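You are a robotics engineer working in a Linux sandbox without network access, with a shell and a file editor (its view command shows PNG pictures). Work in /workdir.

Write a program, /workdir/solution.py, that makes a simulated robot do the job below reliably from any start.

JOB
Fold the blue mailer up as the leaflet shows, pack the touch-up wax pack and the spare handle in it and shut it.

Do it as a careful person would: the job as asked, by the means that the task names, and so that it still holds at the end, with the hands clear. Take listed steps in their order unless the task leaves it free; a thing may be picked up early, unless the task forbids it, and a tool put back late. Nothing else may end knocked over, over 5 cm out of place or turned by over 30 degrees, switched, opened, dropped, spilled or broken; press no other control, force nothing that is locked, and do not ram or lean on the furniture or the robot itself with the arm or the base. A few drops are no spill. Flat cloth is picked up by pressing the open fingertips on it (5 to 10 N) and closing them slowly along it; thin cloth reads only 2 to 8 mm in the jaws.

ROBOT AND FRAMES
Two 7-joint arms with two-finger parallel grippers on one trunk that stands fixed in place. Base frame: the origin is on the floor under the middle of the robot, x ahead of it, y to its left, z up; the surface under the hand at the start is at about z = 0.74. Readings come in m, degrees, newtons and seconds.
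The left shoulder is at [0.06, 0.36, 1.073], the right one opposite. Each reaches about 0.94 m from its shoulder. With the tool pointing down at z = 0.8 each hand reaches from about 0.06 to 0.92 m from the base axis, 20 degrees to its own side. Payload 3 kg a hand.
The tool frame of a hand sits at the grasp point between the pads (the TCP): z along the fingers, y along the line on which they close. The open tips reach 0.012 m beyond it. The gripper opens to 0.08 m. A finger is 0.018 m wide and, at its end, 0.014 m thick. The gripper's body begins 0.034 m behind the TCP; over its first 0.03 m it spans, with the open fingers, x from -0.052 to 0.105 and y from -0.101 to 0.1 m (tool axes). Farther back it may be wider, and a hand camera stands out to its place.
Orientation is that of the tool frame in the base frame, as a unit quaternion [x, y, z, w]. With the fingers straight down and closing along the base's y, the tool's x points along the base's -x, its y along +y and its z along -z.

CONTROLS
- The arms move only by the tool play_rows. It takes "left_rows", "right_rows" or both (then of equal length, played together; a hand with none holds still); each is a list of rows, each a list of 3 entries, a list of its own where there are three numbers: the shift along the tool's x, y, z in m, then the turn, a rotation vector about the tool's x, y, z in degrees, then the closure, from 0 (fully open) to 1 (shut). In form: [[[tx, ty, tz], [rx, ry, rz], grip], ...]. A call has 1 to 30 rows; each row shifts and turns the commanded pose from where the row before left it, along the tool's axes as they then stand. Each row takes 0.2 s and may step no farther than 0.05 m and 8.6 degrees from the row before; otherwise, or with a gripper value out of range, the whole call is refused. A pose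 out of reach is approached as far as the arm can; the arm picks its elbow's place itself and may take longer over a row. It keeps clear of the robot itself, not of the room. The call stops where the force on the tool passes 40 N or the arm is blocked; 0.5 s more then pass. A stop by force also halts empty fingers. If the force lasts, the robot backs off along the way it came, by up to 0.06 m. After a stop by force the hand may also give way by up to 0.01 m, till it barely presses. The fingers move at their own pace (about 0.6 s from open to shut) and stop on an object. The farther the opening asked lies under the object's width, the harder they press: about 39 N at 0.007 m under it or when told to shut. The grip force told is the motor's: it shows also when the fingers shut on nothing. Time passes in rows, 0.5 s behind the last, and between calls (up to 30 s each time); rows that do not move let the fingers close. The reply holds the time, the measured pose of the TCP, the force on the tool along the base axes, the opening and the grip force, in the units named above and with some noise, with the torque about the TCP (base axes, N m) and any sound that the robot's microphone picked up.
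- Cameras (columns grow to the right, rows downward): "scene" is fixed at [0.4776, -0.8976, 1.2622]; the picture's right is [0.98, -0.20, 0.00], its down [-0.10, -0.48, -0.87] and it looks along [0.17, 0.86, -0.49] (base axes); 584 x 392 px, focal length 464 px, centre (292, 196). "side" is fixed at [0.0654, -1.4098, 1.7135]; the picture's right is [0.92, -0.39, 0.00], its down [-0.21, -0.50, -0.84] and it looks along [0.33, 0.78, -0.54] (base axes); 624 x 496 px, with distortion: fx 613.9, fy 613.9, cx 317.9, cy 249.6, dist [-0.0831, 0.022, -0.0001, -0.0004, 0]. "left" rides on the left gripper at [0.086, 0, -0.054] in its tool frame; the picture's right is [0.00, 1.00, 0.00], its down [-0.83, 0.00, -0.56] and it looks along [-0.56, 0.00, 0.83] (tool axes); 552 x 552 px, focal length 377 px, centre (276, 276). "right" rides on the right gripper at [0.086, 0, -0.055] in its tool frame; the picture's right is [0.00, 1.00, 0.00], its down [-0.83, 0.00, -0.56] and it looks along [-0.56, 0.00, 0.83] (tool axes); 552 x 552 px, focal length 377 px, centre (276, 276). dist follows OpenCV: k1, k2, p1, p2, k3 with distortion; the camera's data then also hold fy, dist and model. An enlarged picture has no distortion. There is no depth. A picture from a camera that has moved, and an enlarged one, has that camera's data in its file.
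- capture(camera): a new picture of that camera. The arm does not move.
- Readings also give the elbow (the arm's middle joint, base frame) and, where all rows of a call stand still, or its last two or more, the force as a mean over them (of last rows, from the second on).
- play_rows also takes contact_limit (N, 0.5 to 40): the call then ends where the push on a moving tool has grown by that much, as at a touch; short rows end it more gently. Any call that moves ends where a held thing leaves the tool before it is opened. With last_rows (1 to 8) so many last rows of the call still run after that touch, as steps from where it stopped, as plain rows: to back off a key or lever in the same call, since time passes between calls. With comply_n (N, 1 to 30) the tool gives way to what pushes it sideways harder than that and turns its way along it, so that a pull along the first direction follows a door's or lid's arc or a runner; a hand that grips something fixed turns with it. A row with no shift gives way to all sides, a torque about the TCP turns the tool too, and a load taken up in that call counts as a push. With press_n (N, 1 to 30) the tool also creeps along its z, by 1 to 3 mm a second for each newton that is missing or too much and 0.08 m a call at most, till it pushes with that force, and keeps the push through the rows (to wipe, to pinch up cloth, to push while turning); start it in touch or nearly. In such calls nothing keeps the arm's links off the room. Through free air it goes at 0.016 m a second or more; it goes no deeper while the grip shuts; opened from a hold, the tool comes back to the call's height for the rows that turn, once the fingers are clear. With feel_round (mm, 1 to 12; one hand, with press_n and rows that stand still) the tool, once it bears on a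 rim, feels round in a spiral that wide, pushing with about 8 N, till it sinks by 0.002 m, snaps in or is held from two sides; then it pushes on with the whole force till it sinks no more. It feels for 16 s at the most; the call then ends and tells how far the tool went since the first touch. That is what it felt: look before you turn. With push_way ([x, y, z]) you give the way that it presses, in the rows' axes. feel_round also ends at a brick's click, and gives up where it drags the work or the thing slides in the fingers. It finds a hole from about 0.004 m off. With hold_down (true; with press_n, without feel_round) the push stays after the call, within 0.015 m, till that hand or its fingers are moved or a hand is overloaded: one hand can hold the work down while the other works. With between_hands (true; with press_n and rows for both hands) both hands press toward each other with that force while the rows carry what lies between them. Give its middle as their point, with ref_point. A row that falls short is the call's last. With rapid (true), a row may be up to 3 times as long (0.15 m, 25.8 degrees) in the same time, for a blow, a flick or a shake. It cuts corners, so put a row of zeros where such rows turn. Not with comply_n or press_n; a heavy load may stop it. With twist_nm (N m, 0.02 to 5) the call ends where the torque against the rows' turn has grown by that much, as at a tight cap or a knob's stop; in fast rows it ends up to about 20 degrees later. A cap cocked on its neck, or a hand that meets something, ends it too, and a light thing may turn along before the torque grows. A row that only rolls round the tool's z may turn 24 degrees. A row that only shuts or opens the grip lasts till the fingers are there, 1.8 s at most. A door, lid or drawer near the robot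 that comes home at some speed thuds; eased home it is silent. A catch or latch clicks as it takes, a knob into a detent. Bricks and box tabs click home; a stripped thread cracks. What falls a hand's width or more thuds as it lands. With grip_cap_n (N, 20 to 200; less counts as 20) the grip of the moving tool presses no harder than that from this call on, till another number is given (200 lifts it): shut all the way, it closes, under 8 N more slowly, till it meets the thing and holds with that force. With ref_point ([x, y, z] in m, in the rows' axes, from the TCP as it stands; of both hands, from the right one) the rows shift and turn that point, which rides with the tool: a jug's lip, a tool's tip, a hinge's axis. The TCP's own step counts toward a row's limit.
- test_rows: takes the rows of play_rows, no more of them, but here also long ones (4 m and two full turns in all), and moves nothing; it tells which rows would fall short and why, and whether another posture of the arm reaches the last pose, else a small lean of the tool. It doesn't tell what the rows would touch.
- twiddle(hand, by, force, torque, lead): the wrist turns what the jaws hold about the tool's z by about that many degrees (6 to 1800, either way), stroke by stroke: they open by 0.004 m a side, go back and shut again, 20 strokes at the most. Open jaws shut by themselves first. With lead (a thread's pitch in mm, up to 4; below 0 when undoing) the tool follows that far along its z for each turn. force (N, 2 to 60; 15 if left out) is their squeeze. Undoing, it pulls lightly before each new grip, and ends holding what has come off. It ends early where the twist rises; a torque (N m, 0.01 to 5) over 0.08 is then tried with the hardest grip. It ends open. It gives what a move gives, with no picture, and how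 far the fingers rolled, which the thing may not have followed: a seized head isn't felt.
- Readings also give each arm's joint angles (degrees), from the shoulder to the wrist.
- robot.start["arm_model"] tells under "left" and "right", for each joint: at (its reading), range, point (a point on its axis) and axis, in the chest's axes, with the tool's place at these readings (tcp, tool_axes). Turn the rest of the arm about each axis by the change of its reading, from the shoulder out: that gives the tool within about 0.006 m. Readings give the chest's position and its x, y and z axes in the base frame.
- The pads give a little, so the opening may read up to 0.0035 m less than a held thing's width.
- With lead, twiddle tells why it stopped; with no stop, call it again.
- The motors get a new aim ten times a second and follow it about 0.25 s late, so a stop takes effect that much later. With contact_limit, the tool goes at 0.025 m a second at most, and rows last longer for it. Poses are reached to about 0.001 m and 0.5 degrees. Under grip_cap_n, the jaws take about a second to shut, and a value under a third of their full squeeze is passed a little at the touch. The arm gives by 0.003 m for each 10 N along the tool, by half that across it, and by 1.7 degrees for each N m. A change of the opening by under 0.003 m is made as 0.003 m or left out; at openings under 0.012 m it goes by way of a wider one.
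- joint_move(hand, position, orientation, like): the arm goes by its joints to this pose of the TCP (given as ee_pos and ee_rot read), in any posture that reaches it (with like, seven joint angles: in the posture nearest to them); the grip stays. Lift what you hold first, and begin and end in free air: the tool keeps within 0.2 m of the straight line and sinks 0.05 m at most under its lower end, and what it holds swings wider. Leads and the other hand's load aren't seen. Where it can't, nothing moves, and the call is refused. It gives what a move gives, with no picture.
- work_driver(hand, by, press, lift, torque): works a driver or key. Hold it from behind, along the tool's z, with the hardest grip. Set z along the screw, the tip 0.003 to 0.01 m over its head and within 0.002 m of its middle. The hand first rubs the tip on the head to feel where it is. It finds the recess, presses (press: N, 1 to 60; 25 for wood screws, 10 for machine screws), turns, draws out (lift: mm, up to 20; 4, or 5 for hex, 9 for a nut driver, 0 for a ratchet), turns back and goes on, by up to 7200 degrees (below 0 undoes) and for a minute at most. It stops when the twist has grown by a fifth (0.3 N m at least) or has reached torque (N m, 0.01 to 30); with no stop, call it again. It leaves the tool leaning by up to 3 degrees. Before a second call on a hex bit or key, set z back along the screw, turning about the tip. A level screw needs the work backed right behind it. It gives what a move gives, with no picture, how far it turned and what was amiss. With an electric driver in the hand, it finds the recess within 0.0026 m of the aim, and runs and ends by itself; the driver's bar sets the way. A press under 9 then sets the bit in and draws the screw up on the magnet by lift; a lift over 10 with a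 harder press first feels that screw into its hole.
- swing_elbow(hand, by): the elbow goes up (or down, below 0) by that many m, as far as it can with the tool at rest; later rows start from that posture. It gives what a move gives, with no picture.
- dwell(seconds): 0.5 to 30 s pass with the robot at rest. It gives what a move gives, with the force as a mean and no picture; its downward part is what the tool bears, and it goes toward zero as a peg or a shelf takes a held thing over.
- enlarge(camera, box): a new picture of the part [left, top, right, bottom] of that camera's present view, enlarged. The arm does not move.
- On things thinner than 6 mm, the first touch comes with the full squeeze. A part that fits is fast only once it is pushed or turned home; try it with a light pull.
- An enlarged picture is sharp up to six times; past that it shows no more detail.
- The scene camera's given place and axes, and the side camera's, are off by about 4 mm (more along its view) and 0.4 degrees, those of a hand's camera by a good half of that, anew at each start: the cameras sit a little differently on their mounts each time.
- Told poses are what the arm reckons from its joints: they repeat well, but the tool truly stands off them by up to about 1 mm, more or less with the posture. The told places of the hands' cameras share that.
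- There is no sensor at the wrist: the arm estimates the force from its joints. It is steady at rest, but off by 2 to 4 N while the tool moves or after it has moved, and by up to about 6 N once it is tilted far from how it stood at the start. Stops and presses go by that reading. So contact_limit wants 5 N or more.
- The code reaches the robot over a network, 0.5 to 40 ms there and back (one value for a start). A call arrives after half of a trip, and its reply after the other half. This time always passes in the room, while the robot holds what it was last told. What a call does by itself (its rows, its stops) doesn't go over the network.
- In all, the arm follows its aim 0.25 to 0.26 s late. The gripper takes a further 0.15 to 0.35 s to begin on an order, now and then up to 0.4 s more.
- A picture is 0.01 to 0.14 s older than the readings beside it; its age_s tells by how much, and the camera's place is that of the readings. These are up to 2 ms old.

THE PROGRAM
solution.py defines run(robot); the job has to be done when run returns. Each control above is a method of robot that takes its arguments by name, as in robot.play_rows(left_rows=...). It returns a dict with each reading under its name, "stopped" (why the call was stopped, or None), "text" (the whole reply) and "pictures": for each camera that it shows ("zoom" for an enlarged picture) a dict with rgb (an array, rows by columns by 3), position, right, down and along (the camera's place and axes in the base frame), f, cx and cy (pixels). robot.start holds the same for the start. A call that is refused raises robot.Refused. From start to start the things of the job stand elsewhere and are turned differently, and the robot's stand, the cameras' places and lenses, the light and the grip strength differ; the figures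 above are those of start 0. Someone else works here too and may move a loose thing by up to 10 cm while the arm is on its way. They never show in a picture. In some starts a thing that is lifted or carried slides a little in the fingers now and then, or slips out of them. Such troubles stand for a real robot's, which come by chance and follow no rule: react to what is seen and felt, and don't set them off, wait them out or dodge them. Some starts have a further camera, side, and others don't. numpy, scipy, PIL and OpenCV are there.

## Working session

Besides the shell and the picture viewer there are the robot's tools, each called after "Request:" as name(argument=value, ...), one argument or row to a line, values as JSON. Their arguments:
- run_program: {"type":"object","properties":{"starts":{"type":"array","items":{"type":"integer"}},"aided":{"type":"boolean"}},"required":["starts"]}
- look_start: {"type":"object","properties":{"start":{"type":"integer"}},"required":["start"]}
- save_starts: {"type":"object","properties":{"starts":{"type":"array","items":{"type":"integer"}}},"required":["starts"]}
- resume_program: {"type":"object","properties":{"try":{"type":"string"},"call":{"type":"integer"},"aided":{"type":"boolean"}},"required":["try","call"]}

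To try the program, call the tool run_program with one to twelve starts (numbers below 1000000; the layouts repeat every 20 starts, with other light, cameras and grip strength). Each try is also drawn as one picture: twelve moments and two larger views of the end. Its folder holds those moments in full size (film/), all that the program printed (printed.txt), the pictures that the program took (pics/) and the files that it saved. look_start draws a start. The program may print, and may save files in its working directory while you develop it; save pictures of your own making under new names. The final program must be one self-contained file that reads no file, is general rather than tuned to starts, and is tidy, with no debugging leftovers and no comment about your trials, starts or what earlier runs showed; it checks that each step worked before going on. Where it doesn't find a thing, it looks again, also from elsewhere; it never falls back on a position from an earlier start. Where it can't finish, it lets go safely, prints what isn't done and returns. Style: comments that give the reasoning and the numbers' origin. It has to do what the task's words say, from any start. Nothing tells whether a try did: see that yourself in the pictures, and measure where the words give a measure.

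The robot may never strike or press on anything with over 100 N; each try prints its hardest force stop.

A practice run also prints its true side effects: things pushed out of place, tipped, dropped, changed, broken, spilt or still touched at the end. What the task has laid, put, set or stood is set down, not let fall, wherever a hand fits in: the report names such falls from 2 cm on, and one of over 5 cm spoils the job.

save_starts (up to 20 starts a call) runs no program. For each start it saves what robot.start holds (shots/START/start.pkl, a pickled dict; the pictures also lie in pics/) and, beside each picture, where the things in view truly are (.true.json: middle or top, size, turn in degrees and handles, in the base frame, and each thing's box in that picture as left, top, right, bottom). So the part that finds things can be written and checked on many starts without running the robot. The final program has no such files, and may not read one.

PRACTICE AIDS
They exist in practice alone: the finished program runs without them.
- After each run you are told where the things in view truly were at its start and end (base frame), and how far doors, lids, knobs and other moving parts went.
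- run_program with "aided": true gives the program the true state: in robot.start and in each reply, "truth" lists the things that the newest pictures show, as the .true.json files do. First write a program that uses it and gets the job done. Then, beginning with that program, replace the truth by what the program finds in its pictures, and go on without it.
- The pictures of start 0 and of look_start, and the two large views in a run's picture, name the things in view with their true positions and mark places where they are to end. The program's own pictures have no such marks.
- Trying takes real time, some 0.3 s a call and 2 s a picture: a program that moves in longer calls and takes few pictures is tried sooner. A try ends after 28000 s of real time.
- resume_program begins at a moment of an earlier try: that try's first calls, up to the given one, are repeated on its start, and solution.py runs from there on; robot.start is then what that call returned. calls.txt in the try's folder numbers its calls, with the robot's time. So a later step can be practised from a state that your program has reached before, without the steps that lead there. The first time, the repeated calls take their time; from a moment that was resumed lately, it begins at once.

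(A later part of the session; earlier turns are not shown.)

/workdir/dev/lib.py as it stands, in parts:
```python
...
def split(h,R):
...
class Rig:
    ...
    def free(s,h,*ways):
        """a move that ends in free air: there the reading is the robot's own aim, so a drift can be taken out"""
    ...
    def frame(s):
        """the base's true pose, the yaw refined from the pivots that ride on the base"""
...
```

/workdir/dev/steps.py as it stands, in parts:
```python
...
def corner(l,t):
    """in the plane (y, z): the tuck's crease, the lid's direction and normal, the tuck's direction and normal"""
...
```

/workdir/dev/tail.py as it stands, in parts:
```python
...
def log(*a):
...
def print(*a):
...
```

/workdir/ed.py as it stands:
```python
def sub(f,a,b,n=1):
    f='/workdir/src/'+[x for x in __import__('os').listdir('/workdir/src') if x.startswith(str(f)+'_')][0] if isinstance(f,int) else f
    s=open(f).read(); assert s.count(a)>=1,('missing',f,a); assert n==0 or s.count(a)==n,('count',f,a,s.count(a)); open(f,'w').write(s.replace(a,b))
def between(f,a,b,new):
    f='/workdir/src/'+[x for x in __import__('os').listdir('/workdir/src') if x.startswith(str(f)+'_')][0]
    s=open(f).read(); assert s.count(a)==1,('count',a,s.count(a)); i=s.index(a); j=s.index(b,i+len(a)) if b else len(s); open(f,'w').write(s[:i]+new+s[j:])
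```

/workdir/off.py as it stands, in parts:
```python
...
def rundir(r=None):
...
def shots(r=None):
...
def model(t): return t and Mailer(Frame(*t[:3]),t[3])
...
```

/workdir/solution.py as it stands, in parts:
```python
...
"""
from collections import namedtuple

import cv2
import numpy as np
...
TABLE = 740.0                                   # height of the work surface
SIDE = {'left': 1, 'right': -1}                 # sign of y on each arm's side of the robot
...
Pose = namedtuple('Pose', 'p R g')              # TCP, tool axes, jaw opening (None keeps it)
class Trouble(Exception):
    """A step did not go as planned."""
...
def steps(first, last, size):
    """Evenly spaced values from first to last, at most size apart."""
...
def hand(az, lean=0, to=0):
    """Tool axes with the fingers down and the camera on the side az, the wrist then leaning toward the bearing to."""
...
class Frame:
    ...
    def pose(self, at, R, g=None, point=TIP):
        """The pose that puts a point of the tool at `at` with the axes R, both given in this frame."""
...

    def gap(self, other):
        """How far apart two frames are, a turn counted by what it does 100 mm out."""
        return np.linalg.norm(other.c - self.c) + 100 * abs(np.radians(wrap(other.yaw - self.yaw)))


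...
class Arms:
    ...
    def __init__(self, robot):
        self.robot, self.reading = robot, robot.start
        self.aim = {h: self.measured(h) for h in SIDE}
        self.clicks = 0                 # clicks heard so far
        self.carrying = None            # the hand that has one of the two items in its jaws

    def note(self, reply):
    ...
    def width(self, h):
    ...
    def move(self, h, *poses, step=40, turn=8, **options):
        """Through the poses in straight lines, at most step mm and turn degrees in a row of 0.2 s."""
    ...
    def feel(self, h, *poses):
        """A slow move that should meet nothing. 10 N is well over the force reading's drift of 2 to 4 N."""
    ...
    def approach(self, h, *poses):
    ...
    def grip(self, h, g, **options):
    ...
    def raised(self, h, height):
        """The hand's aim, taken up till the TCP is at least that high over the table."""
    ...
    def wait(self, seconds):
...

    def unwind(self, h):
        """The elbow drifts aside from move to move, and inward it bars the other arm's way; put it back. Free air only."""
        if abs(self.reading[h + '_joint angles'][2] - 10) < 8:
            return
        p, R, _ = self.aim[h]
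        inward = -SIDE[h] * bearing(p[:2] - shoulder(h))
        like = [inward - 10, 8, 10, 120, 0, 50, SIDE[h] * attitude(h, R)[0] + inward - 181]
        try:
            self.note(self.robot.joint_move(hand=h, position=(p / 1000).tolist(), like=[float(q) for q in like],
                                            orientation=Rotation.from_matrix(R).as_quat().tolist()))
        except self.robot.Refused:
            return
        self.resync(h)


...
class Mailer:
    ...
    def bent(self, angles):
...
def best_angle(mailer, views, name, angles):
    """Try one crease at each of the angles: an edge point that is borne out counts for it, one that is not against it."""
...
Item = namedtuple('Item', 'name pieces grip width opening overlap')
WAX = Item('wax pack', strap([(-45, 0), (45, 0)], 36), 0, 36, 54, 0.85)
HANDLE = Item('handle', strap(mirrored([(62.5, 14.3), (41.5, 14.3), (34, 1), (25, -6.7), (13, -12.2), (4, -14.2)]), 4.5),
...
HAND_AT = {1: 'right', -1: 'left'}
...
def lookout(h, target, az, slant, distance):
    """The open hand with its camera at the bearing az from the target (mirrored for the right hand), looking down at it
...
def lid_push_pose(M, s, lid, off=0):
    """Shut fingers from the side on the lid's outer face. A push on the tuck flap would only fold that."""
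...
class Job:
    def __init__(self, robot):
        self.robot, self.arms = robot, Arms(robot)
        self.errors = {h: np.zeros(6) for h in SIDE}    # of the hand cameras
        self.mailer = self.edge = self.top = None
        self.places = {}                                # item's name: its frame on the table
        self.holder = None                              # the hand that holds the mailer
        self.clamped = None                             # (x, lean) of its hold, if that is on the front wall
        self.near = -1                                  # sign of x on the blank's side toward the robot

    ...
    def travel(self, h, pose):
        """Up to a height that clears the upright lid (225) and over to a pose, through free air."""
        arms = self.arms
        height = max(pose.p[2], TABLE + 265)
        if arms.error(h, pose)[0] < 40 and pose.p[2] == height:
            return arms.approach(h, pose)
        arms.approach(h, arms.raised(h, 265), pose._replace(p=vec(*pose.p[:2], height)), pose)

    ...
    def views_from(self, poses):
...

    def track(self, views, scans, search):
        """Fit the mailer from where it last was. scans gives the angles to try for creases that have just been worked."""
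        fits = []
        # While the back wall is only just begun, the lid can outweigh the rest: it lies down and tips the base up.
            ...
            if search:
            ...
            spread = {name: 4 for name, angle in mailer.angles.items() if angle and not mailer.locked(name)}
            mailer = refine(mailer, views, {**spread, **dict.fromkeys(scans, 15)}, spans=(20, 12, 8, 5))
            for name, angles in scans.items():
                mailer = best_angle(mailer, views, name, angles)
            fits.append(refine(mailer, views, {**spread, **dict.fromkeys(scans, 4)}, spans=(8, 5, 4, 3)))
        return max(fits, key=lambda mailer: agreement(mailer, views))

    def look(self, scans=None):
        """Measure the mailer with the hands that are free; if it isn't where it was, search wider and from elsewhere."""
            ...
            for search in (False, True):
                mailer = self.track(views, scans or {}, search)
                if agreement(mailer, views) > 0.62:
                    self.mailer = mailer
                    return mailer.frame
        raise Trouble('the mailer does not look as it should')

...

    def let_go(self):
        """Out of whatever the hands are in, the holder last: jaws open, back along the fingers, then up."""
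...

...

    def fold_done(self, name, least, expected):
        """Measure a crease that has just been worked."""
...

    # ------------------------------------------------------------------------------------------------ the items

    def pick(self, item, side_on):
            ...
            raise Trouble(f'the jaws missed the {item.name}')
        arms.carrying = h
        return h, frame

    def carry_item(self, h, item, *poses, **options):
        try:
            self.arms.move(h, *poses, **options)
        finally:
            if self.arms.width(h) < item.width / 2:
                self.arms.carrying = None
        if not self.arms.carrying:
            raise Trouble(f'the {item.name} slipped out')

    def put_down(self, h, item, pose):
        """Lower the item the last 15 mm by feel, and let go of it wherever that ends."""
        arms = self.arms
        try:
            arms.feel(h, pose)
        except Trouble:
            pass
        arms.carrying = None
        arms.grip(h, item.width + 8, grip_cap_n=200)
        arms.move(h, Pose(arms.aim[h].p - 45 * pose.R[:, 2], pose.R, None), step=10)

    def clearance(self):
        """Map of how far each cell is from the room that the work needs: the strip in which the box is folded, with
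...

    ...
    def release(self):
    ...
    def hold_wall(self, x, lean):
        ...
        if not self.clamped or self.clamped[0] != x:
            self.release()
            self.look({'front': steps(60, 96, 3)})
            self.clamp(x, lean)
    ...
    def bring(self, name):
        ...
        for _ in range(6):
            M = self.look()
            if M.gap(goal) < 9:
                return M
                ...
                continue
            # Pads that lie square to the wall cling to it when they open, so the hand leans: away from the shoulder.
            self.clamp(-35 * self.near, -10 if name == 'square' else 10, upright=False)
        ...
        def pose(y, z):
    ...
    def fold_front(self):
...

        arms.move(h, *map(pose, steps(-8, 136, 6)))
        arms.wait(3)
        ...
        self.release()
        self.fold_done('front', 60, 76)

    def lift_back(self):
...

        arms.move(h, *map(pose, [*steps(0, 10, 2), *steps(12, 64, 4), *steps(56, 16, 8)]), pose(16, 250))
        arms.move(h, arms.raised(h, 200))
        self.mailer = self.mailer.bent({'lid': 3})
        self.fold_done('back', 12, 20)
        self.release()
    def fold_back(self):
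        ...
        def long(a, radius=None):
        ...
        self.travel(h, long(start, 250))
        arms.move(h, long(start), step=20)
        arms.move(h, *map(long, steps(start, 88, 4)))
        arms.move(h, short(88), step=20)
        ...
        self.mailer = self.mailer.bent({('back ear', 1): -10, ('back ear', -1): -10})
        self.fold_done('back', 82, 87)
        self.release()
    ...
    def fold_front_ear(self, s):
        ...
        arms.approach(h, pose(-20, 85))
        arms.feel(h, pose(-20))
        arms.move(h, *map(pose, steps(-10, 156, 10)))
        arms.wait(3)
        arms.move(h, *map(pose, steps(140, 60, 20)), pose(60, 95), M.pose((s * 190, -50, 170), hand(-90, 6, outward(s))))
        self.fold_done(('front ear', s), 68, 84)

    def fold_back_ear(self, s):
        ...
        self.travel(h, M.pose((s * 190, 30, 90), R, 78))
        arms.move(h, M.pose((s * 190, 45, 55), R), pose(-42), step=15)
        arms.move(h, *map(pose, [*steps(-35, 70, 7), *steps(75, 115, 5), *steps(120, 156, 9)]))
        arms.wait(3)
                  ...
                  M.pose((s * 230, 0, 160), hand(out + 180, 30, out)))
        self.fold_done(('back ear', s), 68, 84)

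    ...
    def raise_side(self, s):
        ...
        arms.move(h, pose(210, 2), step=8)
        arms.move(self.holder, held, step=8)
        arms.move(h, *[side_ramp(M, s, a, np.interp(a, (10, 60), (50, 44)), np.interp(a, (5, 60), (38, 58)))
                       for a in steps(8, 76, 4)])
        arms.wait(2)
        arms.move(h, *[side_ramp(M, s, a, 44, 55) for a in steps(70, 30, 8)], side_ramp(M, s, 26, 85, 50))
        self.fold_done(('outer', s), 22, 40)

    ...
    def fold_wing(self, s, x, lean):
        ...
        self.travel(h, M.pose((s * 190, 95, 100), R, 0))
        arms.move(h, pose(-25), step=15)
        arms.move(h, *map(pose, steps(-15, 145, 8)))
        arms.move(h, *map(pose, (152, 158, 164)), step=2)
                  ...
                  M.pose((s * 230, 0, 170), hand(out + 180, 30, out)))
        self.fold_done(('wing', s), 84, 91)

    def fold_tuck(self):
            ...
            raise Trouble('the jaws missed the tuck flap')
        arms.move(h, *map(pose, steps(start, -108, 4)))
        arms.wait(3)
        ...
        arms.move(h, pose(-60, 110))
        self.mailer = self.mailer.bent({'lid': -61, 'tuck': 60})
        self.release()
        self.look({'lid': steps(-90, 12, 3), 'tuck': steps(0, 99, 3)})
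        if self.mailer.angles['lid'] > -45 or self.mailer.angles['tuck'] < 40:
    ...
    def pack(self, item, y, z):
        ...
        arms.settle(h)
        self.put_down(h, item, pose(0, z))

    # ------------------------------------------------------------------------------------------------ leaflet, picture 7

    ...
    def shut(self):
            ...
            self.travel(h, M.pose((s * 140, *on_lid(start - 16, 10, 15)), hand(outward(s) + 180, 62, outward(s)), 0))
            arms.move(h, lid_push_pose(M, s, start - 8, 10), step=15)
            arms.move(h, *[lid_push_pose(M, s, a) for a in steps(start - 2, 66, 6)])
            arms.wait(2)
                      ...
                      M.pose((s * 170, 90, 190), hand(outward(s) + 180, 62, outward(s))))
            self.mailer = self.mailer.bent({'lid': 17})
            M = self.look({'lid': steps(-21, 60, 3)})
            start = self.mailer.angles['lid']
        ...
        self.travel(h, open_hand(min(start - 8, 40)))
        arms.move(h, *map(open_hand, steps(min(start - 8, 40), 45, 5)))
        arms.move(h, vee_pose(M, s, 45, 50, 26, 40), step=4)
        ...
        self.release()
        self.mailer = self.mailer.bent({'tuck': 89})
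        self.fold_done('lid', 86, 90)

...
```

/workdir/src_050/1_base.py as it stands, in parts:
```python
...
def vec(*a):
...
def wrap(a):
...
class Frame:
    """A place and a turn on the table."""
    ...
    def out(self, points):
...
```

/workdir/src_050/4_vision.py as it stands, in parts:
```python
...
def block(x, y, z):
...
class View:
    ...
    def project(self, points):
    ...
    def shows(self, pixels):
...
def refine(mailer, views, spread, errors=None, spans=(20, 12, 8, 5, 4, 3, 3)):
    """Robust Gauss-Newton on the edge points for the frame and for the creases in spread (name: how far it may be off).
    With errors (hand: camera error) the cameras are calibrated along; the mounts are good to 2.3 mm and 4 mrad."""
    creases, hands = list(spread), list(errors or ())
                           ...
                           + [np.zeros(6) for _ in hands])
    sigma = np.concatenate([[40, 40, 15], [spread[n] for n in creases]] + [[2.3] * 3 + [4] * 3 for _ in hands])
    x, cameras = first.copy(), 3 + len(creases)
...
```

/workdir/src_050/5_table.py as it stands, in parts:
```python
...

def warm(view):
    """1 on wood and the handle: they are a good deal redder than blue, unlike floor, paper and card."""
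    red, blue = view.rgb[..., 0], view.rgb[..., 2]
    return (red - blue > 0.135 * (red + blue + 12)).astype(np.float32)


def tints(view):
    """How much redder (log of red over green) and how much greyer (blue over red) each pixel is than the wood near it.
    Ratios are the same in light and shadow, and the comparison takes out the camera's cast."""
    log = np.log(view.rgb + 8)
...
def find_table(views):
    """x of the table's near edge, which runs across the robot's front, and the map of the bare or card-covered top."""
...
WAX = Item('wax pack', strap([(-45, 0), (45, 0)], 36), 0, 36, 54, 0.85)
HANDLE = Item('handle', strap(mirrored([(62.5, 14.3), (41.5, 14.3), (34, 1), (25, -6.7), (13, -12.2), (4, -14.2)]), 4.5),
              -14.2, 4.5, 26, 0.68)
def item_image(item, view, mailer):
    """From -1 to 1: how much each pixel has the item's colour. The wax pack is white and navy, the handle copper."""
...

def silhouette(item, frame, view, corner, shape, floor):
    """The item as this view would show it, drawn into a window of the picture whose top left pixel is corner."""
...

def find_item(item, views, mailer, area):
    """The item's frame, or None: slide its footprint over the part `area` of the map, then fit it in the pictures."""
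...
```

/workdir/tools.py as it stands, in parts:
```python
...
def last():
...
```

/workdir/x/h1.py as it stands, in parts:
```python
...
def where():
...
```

```bash
cd /workdir && python3 - <<'E'
from ed import *
between(5,'def warm(view):','def tints','''def warm(view):
    """1 on wood and the handle. They are a good deal redder than blue, unlike paper and card; the floor can be so too
    under a warm cast, but it is only a third as bright."""
    red, blue = view.rgb[..., 0], view.rgb[..., 2]
    reddish = red - blue > 0.135 * (red + blue + 12)
    return (reddish & (red > 0.5 * np.percentile(red * reddish, 95))).astype(np.float32)


''')
between(5,'def silhouette(','def find_item','''def silhouette(item, frame, view, corner, shape, levels):
    """What this view would show of the item between the levels, in a window of the picture that starts at corner."""
    image = np.zeros((2 * shape[0], 2 * shape[1]), np.uint8)
    for piece in item.pieces:
        solid = np.vstack([np.pad(piece, ((0, 0), (0, 1)), constant_values=z) for z in levels])
        pixels = (view.project(frame.out(solid)) - corner) * 2 + 0.5
        cv2.fillConvexPoly(image, cv2.convexHull(np.round(pixels * 8).astype(np.int32)), 255, shift=3)
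    return cv2.resize(image, shape[::-1], interpolation=cv2.INTER_AREA) / 255


def fit_item(item, guess, views, images, floor=0):
    """Shift and turn the item till it covers its colour. Returns its frame and the overlap (0 to 1) of the two.
    Only its top has to show that colour: in the shade its sides take on the wood's."""
    windows = []
    for view, image in zip(views, images):
        pixels = view.project(guess.out(block((-85, 85), (-45, 45), (floor, floor + 18))))
        (left, top), (right, bottom) = np.clip([pixels.min(0), pixels.max(0)], 0, image.shape[::-1]).astype(int)
        if view.shows(view.project(guess.out([(0, 0, 9)])))[0]:
            windows.append((view, vec(left, top), image[top:bottom, left:right]))
    if not windows:
        return guess, 0

    def drawn(x):
        return [(*(silhouette(item, Frame(*x), view, corner, part.shape, levels)
                   for levels in ((floor, floor + 18), (floor + 18,))), part) for view, corner, part in windows]

    def misfit(x):
        return -sum((np.where(part > 0, whole, 0.9 * top + 0.1 * whole) * part).sum() for whole, top, part in drawn(x))

    x = vec(*guess.c[:2], guess.yaw)
    x = minimize(misfit, x, method='Nelder-Mead',
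                 options={'initial_simplex': x + np.vstack([np.zeros(3), 4 * np.eye(3)]), 'xatol': 0.2, 'fatol': 5}).x
    both = either = 0
    for whole, top, part in drawn(x):
        around = cv2.dilate(whole, np.ones((13, 13), np.uint8)) > 0.5
        both += ((whole > 0.5) & (part > 0)).sum()
        either += (((top > 0.5) & (part < 0)) | (around & (part > 0))).sum()
    return Frame(*x), both / max(either, 1)


''')
sub(4,"the mounts are good to 2.3 mm and 4 mrad.","the mounts are good to some 2.3 mm and 4 mrad.")
sub(4,"[[2.3] * 3 + [4] * 3 for _ in hands]","[[2.3, 2.3, 4.5, 4, 4, 4] for _ in hands]")
E
cat > x/i1.py <<'E'
from off import *
import re
for r in sys.argv[1:]:
    S=shots(r)
    for l in open(rundir(r)+'/log.txt'):
        m=re.match(r'  v([\d,]+) (wax pack|handle) ',l)
        if not m: continue
        ks=[int(k) for k in m[1].split(',')]; it=WAX if m[2]=='wax pack' else HANDLE; s=S[ks[-1]]
        err={x['h']:x['error'] for x in S if x['error'].any()}
        V=[view(S[k],err[S[k]['h']]) for k in ks]
        t=s['truth']['spare handle' if it is HANDLE else 'touch-up wax pack']; T=Frame(t['centre'][0]*1000,t['centre'][1]*1000,t['yaw'])
        M=model(s.get('fit') or s['prior'])
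        f,o=fit_item(it,Frame(T.c[0]+3,T.c[1]-3,T.yaw+4),V,[item_image(it,v,M) for v in V])
        print(r,ks,it.name,((f.c-T.c)@T.R)[:2],'%.1f'%wrap(f.yaw-T.yaw),'%.2f'%o,'was',l.split(')')[1][:5])
    if len(S)>5 and not S[0]['error'].any():
        print(r,find_table([view(s,err[s['h']] if 'err' in dir() else None) for s in S[:6]])[0])
E
./r x/i1.py 51_0 51_8 51_2 50 42
```

```text
51_0 [0, 1, 2, 3, 4, 5] wax pack [-0.  -2.1] -0.3 0.98 was  0.88
51_0 [0, 1, 2, 3, 4, 5] handle [-0.6 -0.6] 0.3 0.86 was  0.82
51_0 [6] wax pack [1.2 0.4] 0.2 0.99 was  0.99
51_0 [7] wax pack [0.6 0.6] 0.3 0.98 was  0.99
51_0 [8, 9, 10, 11] wax pack [-0.6 -0.8] 0.4 0.98 was  0.95
51_0 [12] wax pack [0.6 1.7] 0.6 0.99 was  0.99
51_0 [13] handle [-1.6 -0.8] 0.5 0.92 was  0.89
51_0 442.3775064054158
51_8 [0, 1, 2, 3, 4, 5] wax pack [ 1.5 -0.2] 0.1 0.97 was  0.87
51_8 [0, 1, 2, 3, 4, 5] handle [ 0.9 -3.3] -0.2 0.81 was  0.77
51_8 [6] wax pack [1.5 1.1] 0.5 0.93 was  0.94
51_8 [7] wax pack [1.6 1.1] 0.5 0.93 was  0.94
51_8 [8, 9, 10, 11] wax pack [1.3 0.1] 0.3 0.98 was  0.94
51_8 [12] wax pack [1.2 0.6] -0.0 0.92 was  0.94
51_8 [13] wax pack [1.3 0.8] -0.1 0.91 was  0.95
51_8 [14] handle [-0.9 -0.3] -0.7 0.79 was  0.77
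51_8 538.8381529859868
51_2 488.0454455426766
50 [42] wax pack [1.1 0.4] 0.5 1.00 was  0.98
50 [43] wax pack [0.9 0.3] 0.5 0.99 was  0.99
50 [47] handle [ 0.5 -0.7] -0.1 0.93 was  0.89
50 [48] handle [-0.  -0.8] -0.1 0.92 was  0.89
42 [0, 1, 2, 3, 4, 5] wax pack [0.4 2.5] 0.1 0.98 was  0.76
42 [0, 1, 2, 3, 4, 5] handle [ 1.1 -0.6] -0.2 0.86 was  0.82
42 [6, 7, 8, 9] wax pack [-0.4  3.1] 0.1 0.98 was  0.91
42 [10] wax pack [-0.7  1.1] 0.1 0.99 was  0.97
42 [11, 12, 13, 14] wax pack [-1.2  2.5] -0.7 0.98 was  0.93
42 [15] wax pack [-1.5  0.8] 0.3 0.99 was  0.97
42 [16] handle [-0.1 -1.3] -1.5 0.85 was  0.84
42 [17] handle [ 0.5 -0.7] -1.6 0.85 was  0.83
42 488.7121811292711
```

```bash
cd /workdir && python3 - <<'E'
from ed import *
sub(5,"0, 36, 54, 0.85)","0, 36, 54, 0.8)")
between(1,'    def gap(self, other):','\n\n\n',"""    def gap(self, other, lever=100):
        \"\"\"How far apart two frames are, a turn counted by what it does at the end of the lever.\"\"\"
        return np.linalg.norm(other.c - self.c) + lever * abs(np.radians(wrap(other.yaw - self.yaw)))""") if False else None
sub(1,'''    def gap(self, other):
        """How far apart two frames are, a turn counted by what it does 100 mm out."""
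        return np.linalg.norm(other.c - self.c) + 100 * abs''','''    def gap(self, other, lever=100):
        """How far apart two frames are, a turn counted by what it does at the end of the lever."""
        return np.linalg.norm(other.c - self.c) + lever * abs''')
sub(7,"if M.gap(goal) < 9:","if M.gap(goal, 270) < 11:           # the tuck flap's corner is 270 out and has 14 to spare at the edge")
sub(2,'''    def unwind(self, h):
        """The elbow drifts aside from move to move, and inward it bars the other arm's way; put it back. Free air only."""
''','''    def lift_elbow(self, h):
        """A long turn of the hand leaves the elbow hanging inward, where it bars the other arm's way."""
        if self.reading[h + '_joint angles'][2] < -25:
            self.note(self.robot.swing_elbow(hand=h, by=0.2))

    def unwind(self, h):
        """The elbow drifts aside from move to move; put it back over the line to the hand. Free air only."""
''')
sub(2,"        self.carrying = None            # the hand that has one of the two items in its jaws\n","        self.carrying = None            # the hand that has one of the two items in its jaws\n")
sub(7,'''        arms.approach(h, arms.raised(h, 265), pose._replace''','''        arms.lift_elbow(h)
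        arms.approach(h, arms.raised(h, 265), pose._replace''')
sub(7,'''        self.near = -1                                  # sign''','''        self.unsure = ()                                # creases that have been worked since the last look
        self.taken = None                               # (item, its frame, the grasp) of the item last picked up
        self.near = -1                                  # sign''')
between(7,'    def track(self, views, scans, search):','        fits = []','''    def track(self, views, creases, search):
        """Fit the mailer from where it last was; the creases named may stand at any angle."""
''')
sub(7,"dict.fromkeys(scans, 15)","dict.fromkeys(creases, 15)")
sub(7,"dict.fromkeys(scans, 4)","dict.fromkeys(creases, 4)")
sub(7,'''            for name, angles in scans.items():
                mailer = best_angle(mailer, views, name, angles)
''','''            for name in creases:
                mailer = best_angle(mailer, views, name, steps(-90 if name == 'lid' else -30, 126, 3))
''')
sub(7,"def look(self, scans=None):","def look(self, *creases):")
sub(7,"self.track(views, scans or {}, search)","self.track(views, (*self.unsure, *creases), search)")
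sub(7,'''                    self.mailer = mailer
                    return mailer.frame''','''                    self.mailer, self.unsure = mailer, ()
                    return mailer.frame''')
between(7,'    def let_go(self):','    # ------------------------------------------------------------------------------------------------ the items','''    def back_out(self, h):
        """Jaws open, then back along the fingers and up, or by the first other way that is free."""
        arms = self.arms
        p, R, g = arms.aim[h]
        if arms.width(h) > g + 1.5:
            arms.grip(h, arms.width(h) + 14, grip_cap_n=200)
        arms.lift_elbow(h)
        for way in (-R[:, 2], vec(0, 0, 1), vec(0, SIDE[h], 0.3)):
            with suppress(Trouble):
                arms.move(h, Pose(arms.aim[h].p + 70 * way, R, None), step=8)
                return arms.approach(h, arms.raised(h, 265))

    def let_go(self):
        """Put back what is being carried and get the hands out of whatever they are in, the holder last."""
        arms = self.arms
        if arms.carrying:
            with suppress(Trouble):
                self.put_back(arms.carrying)
        for h in sorted(SIDE, key=lambda h: h == self.holder):
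            if arms.aim[h].p[2] < TABLE + 260 and h != arms.carrying:
                self.back_out(h)
        self.holder = self.clamped = None

    def attempt(self, what, step, *args):
        """Each step looks, works, looks again and raises Trouble if it hasn't got there; it then gets another go."""
        for _ in range(4):
            try:
                return step(*args)
            except (Trouble, self.robot.Refused) as trouble:
                print(f'{what}: {trouble}')
                with suppress(Trouble, self.robot.Refused):
                    self.let_go()
        raise Trouble(what)

    def expect(self, angles):
        """Note how creases should stand after the work that follows; the next look measures them, whatever happens."""
        self.mailer, self.unsure = self.mailer.bent(angles), tuple(angles)

    def check(self, name, least):
        self.look()
        if self.mailer.angles[name] < least:
            raise Trouble(f'it stands at {self.mailer.angles[name]:.0f} degrees only')

''')
sub(1,"from collections import namedtuple\n","from collections import namedtuple\nfrom contextlib import suppress\n")
# items
sub(7,'''        arms.carrying = h
        return h, frame
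''','''        arms.carrying, self.taken = h, (item, frame, grasp._replace(g=None))
        return h, frame
''')
between(7,'    def carry_item(','    def put_down','''    def carry_item(self, h, item, *poses, **options):
        arms = self.arms
        try:
            arms.move(h, *poses, **options)
        except Trouble:
            arms.wait(1)            # jaws that have lost their load need this long to shut
            raise
        finally:
            if arms.width(h) < item.width / 2:
                arms.carrying = None
        if not arms.carrying:
            raise Trouble(f'the {item.name} slipped out')

''')
sub(7,'''        try:
            arms.feel(h, pose)
        except Trouble:
            pass
''','''        with suppress(Trouble):
            arms.feel(h, pose)
''')
sub(7,'''    def clearance(self):''','''    def put_back(self, h):
        item, frame, grasp = self.taken
        now = self.arms.aim[h]
        now = self.arms.raised(h, 150 if np.linalg.norm((now.p - self.mailer.frame.c)[:2]) < 250 else 45)
        self.carry_item(h, item, now, grasp._replace(p=vec(*grasp.p[:2], now.p[2])),
                        grasp._replace(p=grasp.p + vec(0, 0, 20)), step=15)
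        self.put_down(h, item, grasp)
        self.places[item.name] = frame

    def clearance(self):''')
sub(7,"self.look({'front': steps(60, 96, 3)})","self.look('front')")
sub(7,'''            # Pads that lie square''','''            idle = HAND_AT[self.near]
            self.travel(idle, lookout(idle, vec(*goal.c[:1], SIDE[idle] * 100, TABLE), 105, 42, 420))
            # Pads that lie square''')
# folds
sub(7,'''        arms.move(h, *map(pose, steps(-8, 136, 6)))''','''        self.expect({'front': 76})
        arms.move(h, *map(pose, steps(-8, 136, 6)))''')
sub(7,"self.fold_done('front', 60, 76)","self.check('front', 60)")
sub(7,'''        arms.move(h, *map(pose, [*steps(0, 10, 2)''','''        self.mailer = self.mailer.bent({'lid': 4})
        self.expect({'back': 19})
        arms.move(h, *map(pose, [*steps(0, 10, 2)''')
sub(7,'''        self.mailer = self.mailer.bent({'lid': 3})
        self.fold_done('back', 12, 20)''','''        self.check('back', 12)''')
sub(7,'''        arms.move(h, long(start), step=20)
''','''        self.expect({'back': 86})
        arms.move(h, long(start), step=20)
''')
sub(7,"self.fold_done('back', 82, 87)","self.check('back', 80)")
sub(7,'''        arms.feel(h, pose(-20))
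''','''        arms.feel(h, pose(-20))
        self.expect({('front ear', s): 85})
''')
sub(7,"self.fold_done(('front ear', s), 68, 84)","self.check(('front ear', s), 68)")
sub(7,'''        arms.move(h, M.pose((s * 190, 45, 55), R), pose(-42), step=15)
''','''        self.expect({('back ear', s): 85})
        arms.move(h, M.pose((s * 190, 45, 55), R), pose(-42), step=15)
''')
sub(7,"self.fold_done(('back ear', s), 68, 84)","self.check(('back ear', s), 68)")
sub(7,'''        arms.move(self.holder, held, step=8)
''','''        arms.move(self.holder, held, step=8)
        self.expect({('outer', s): 36})
''')
sub(7,"self.fold_done(('outer', s), 22, 40)","self.check(('outer', s), 22)")
sub(7,'''        arms.move(h, pose(-25), step=15)
''','''        self.expect({('wing', s): 92})
        arms.move(h, pose(-25), step=15)
''')
sub(7,"self.fold_done(('wing', s), 84, 91)","self.check(('wing', s), 84)")
sub(7,'''        arms.move(h, *map(pose, steps(start, -108, 4)))''','''        self.expect({'lid': -61, 'tuck': 60})
        arms.move(h, *map(pose, steps(start, -108, 4)))''')
sub(7,'''        self.mailer = self.mailer.bent({'lid': -61, 'tuck': 60})
        self.release()
        self.look({'lid': steps(-90, 12, 3), 'tuck': steps(0, 99, 3)})''','''        self.release()
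        self.look()''')
sub(7,'''            arms.move(h, lid_push_pose(M, s, start - 8, 10), step=15)
''','''            self.expect({'lid': 17})
            arms.move(h, lid_push_pose(M, s, start - 8, 10), step=15)
''')
sub(7,'''            self.mailer = self.mailer.bent({'lid': 17})
            M = self.look({'lid': steps(-21, 60, 3)})''','''            M = self.look()''')
sub(7,'''        arms.move(h, *map(open_hand, steps(min''','''        self.expect({'lid': 90, 'tuck': 89})
        arms.move(h, *map(open_hand, steps(min''')
sub(7,'''        self.mailer = self.mailer.bent({'tuck': 89})
        self.fold_done('lid', 86, 90)''','''        self.check('lid', 86)''')
sub(7,'''        self.put_down(h, item, pose(0, z))
''','''        self.put_down(h, item, pose(0, z))
        self.views_from({h: lookout(h, M.out((0, 0, 10)), 90, 18, 340)})
''')
E
grep -n "fold_done\|scans" src/*; ./build.py; python3 -m pyflakes solution.py 2>&1 | head
```

```text
python3.13: No module named pyflakes
```

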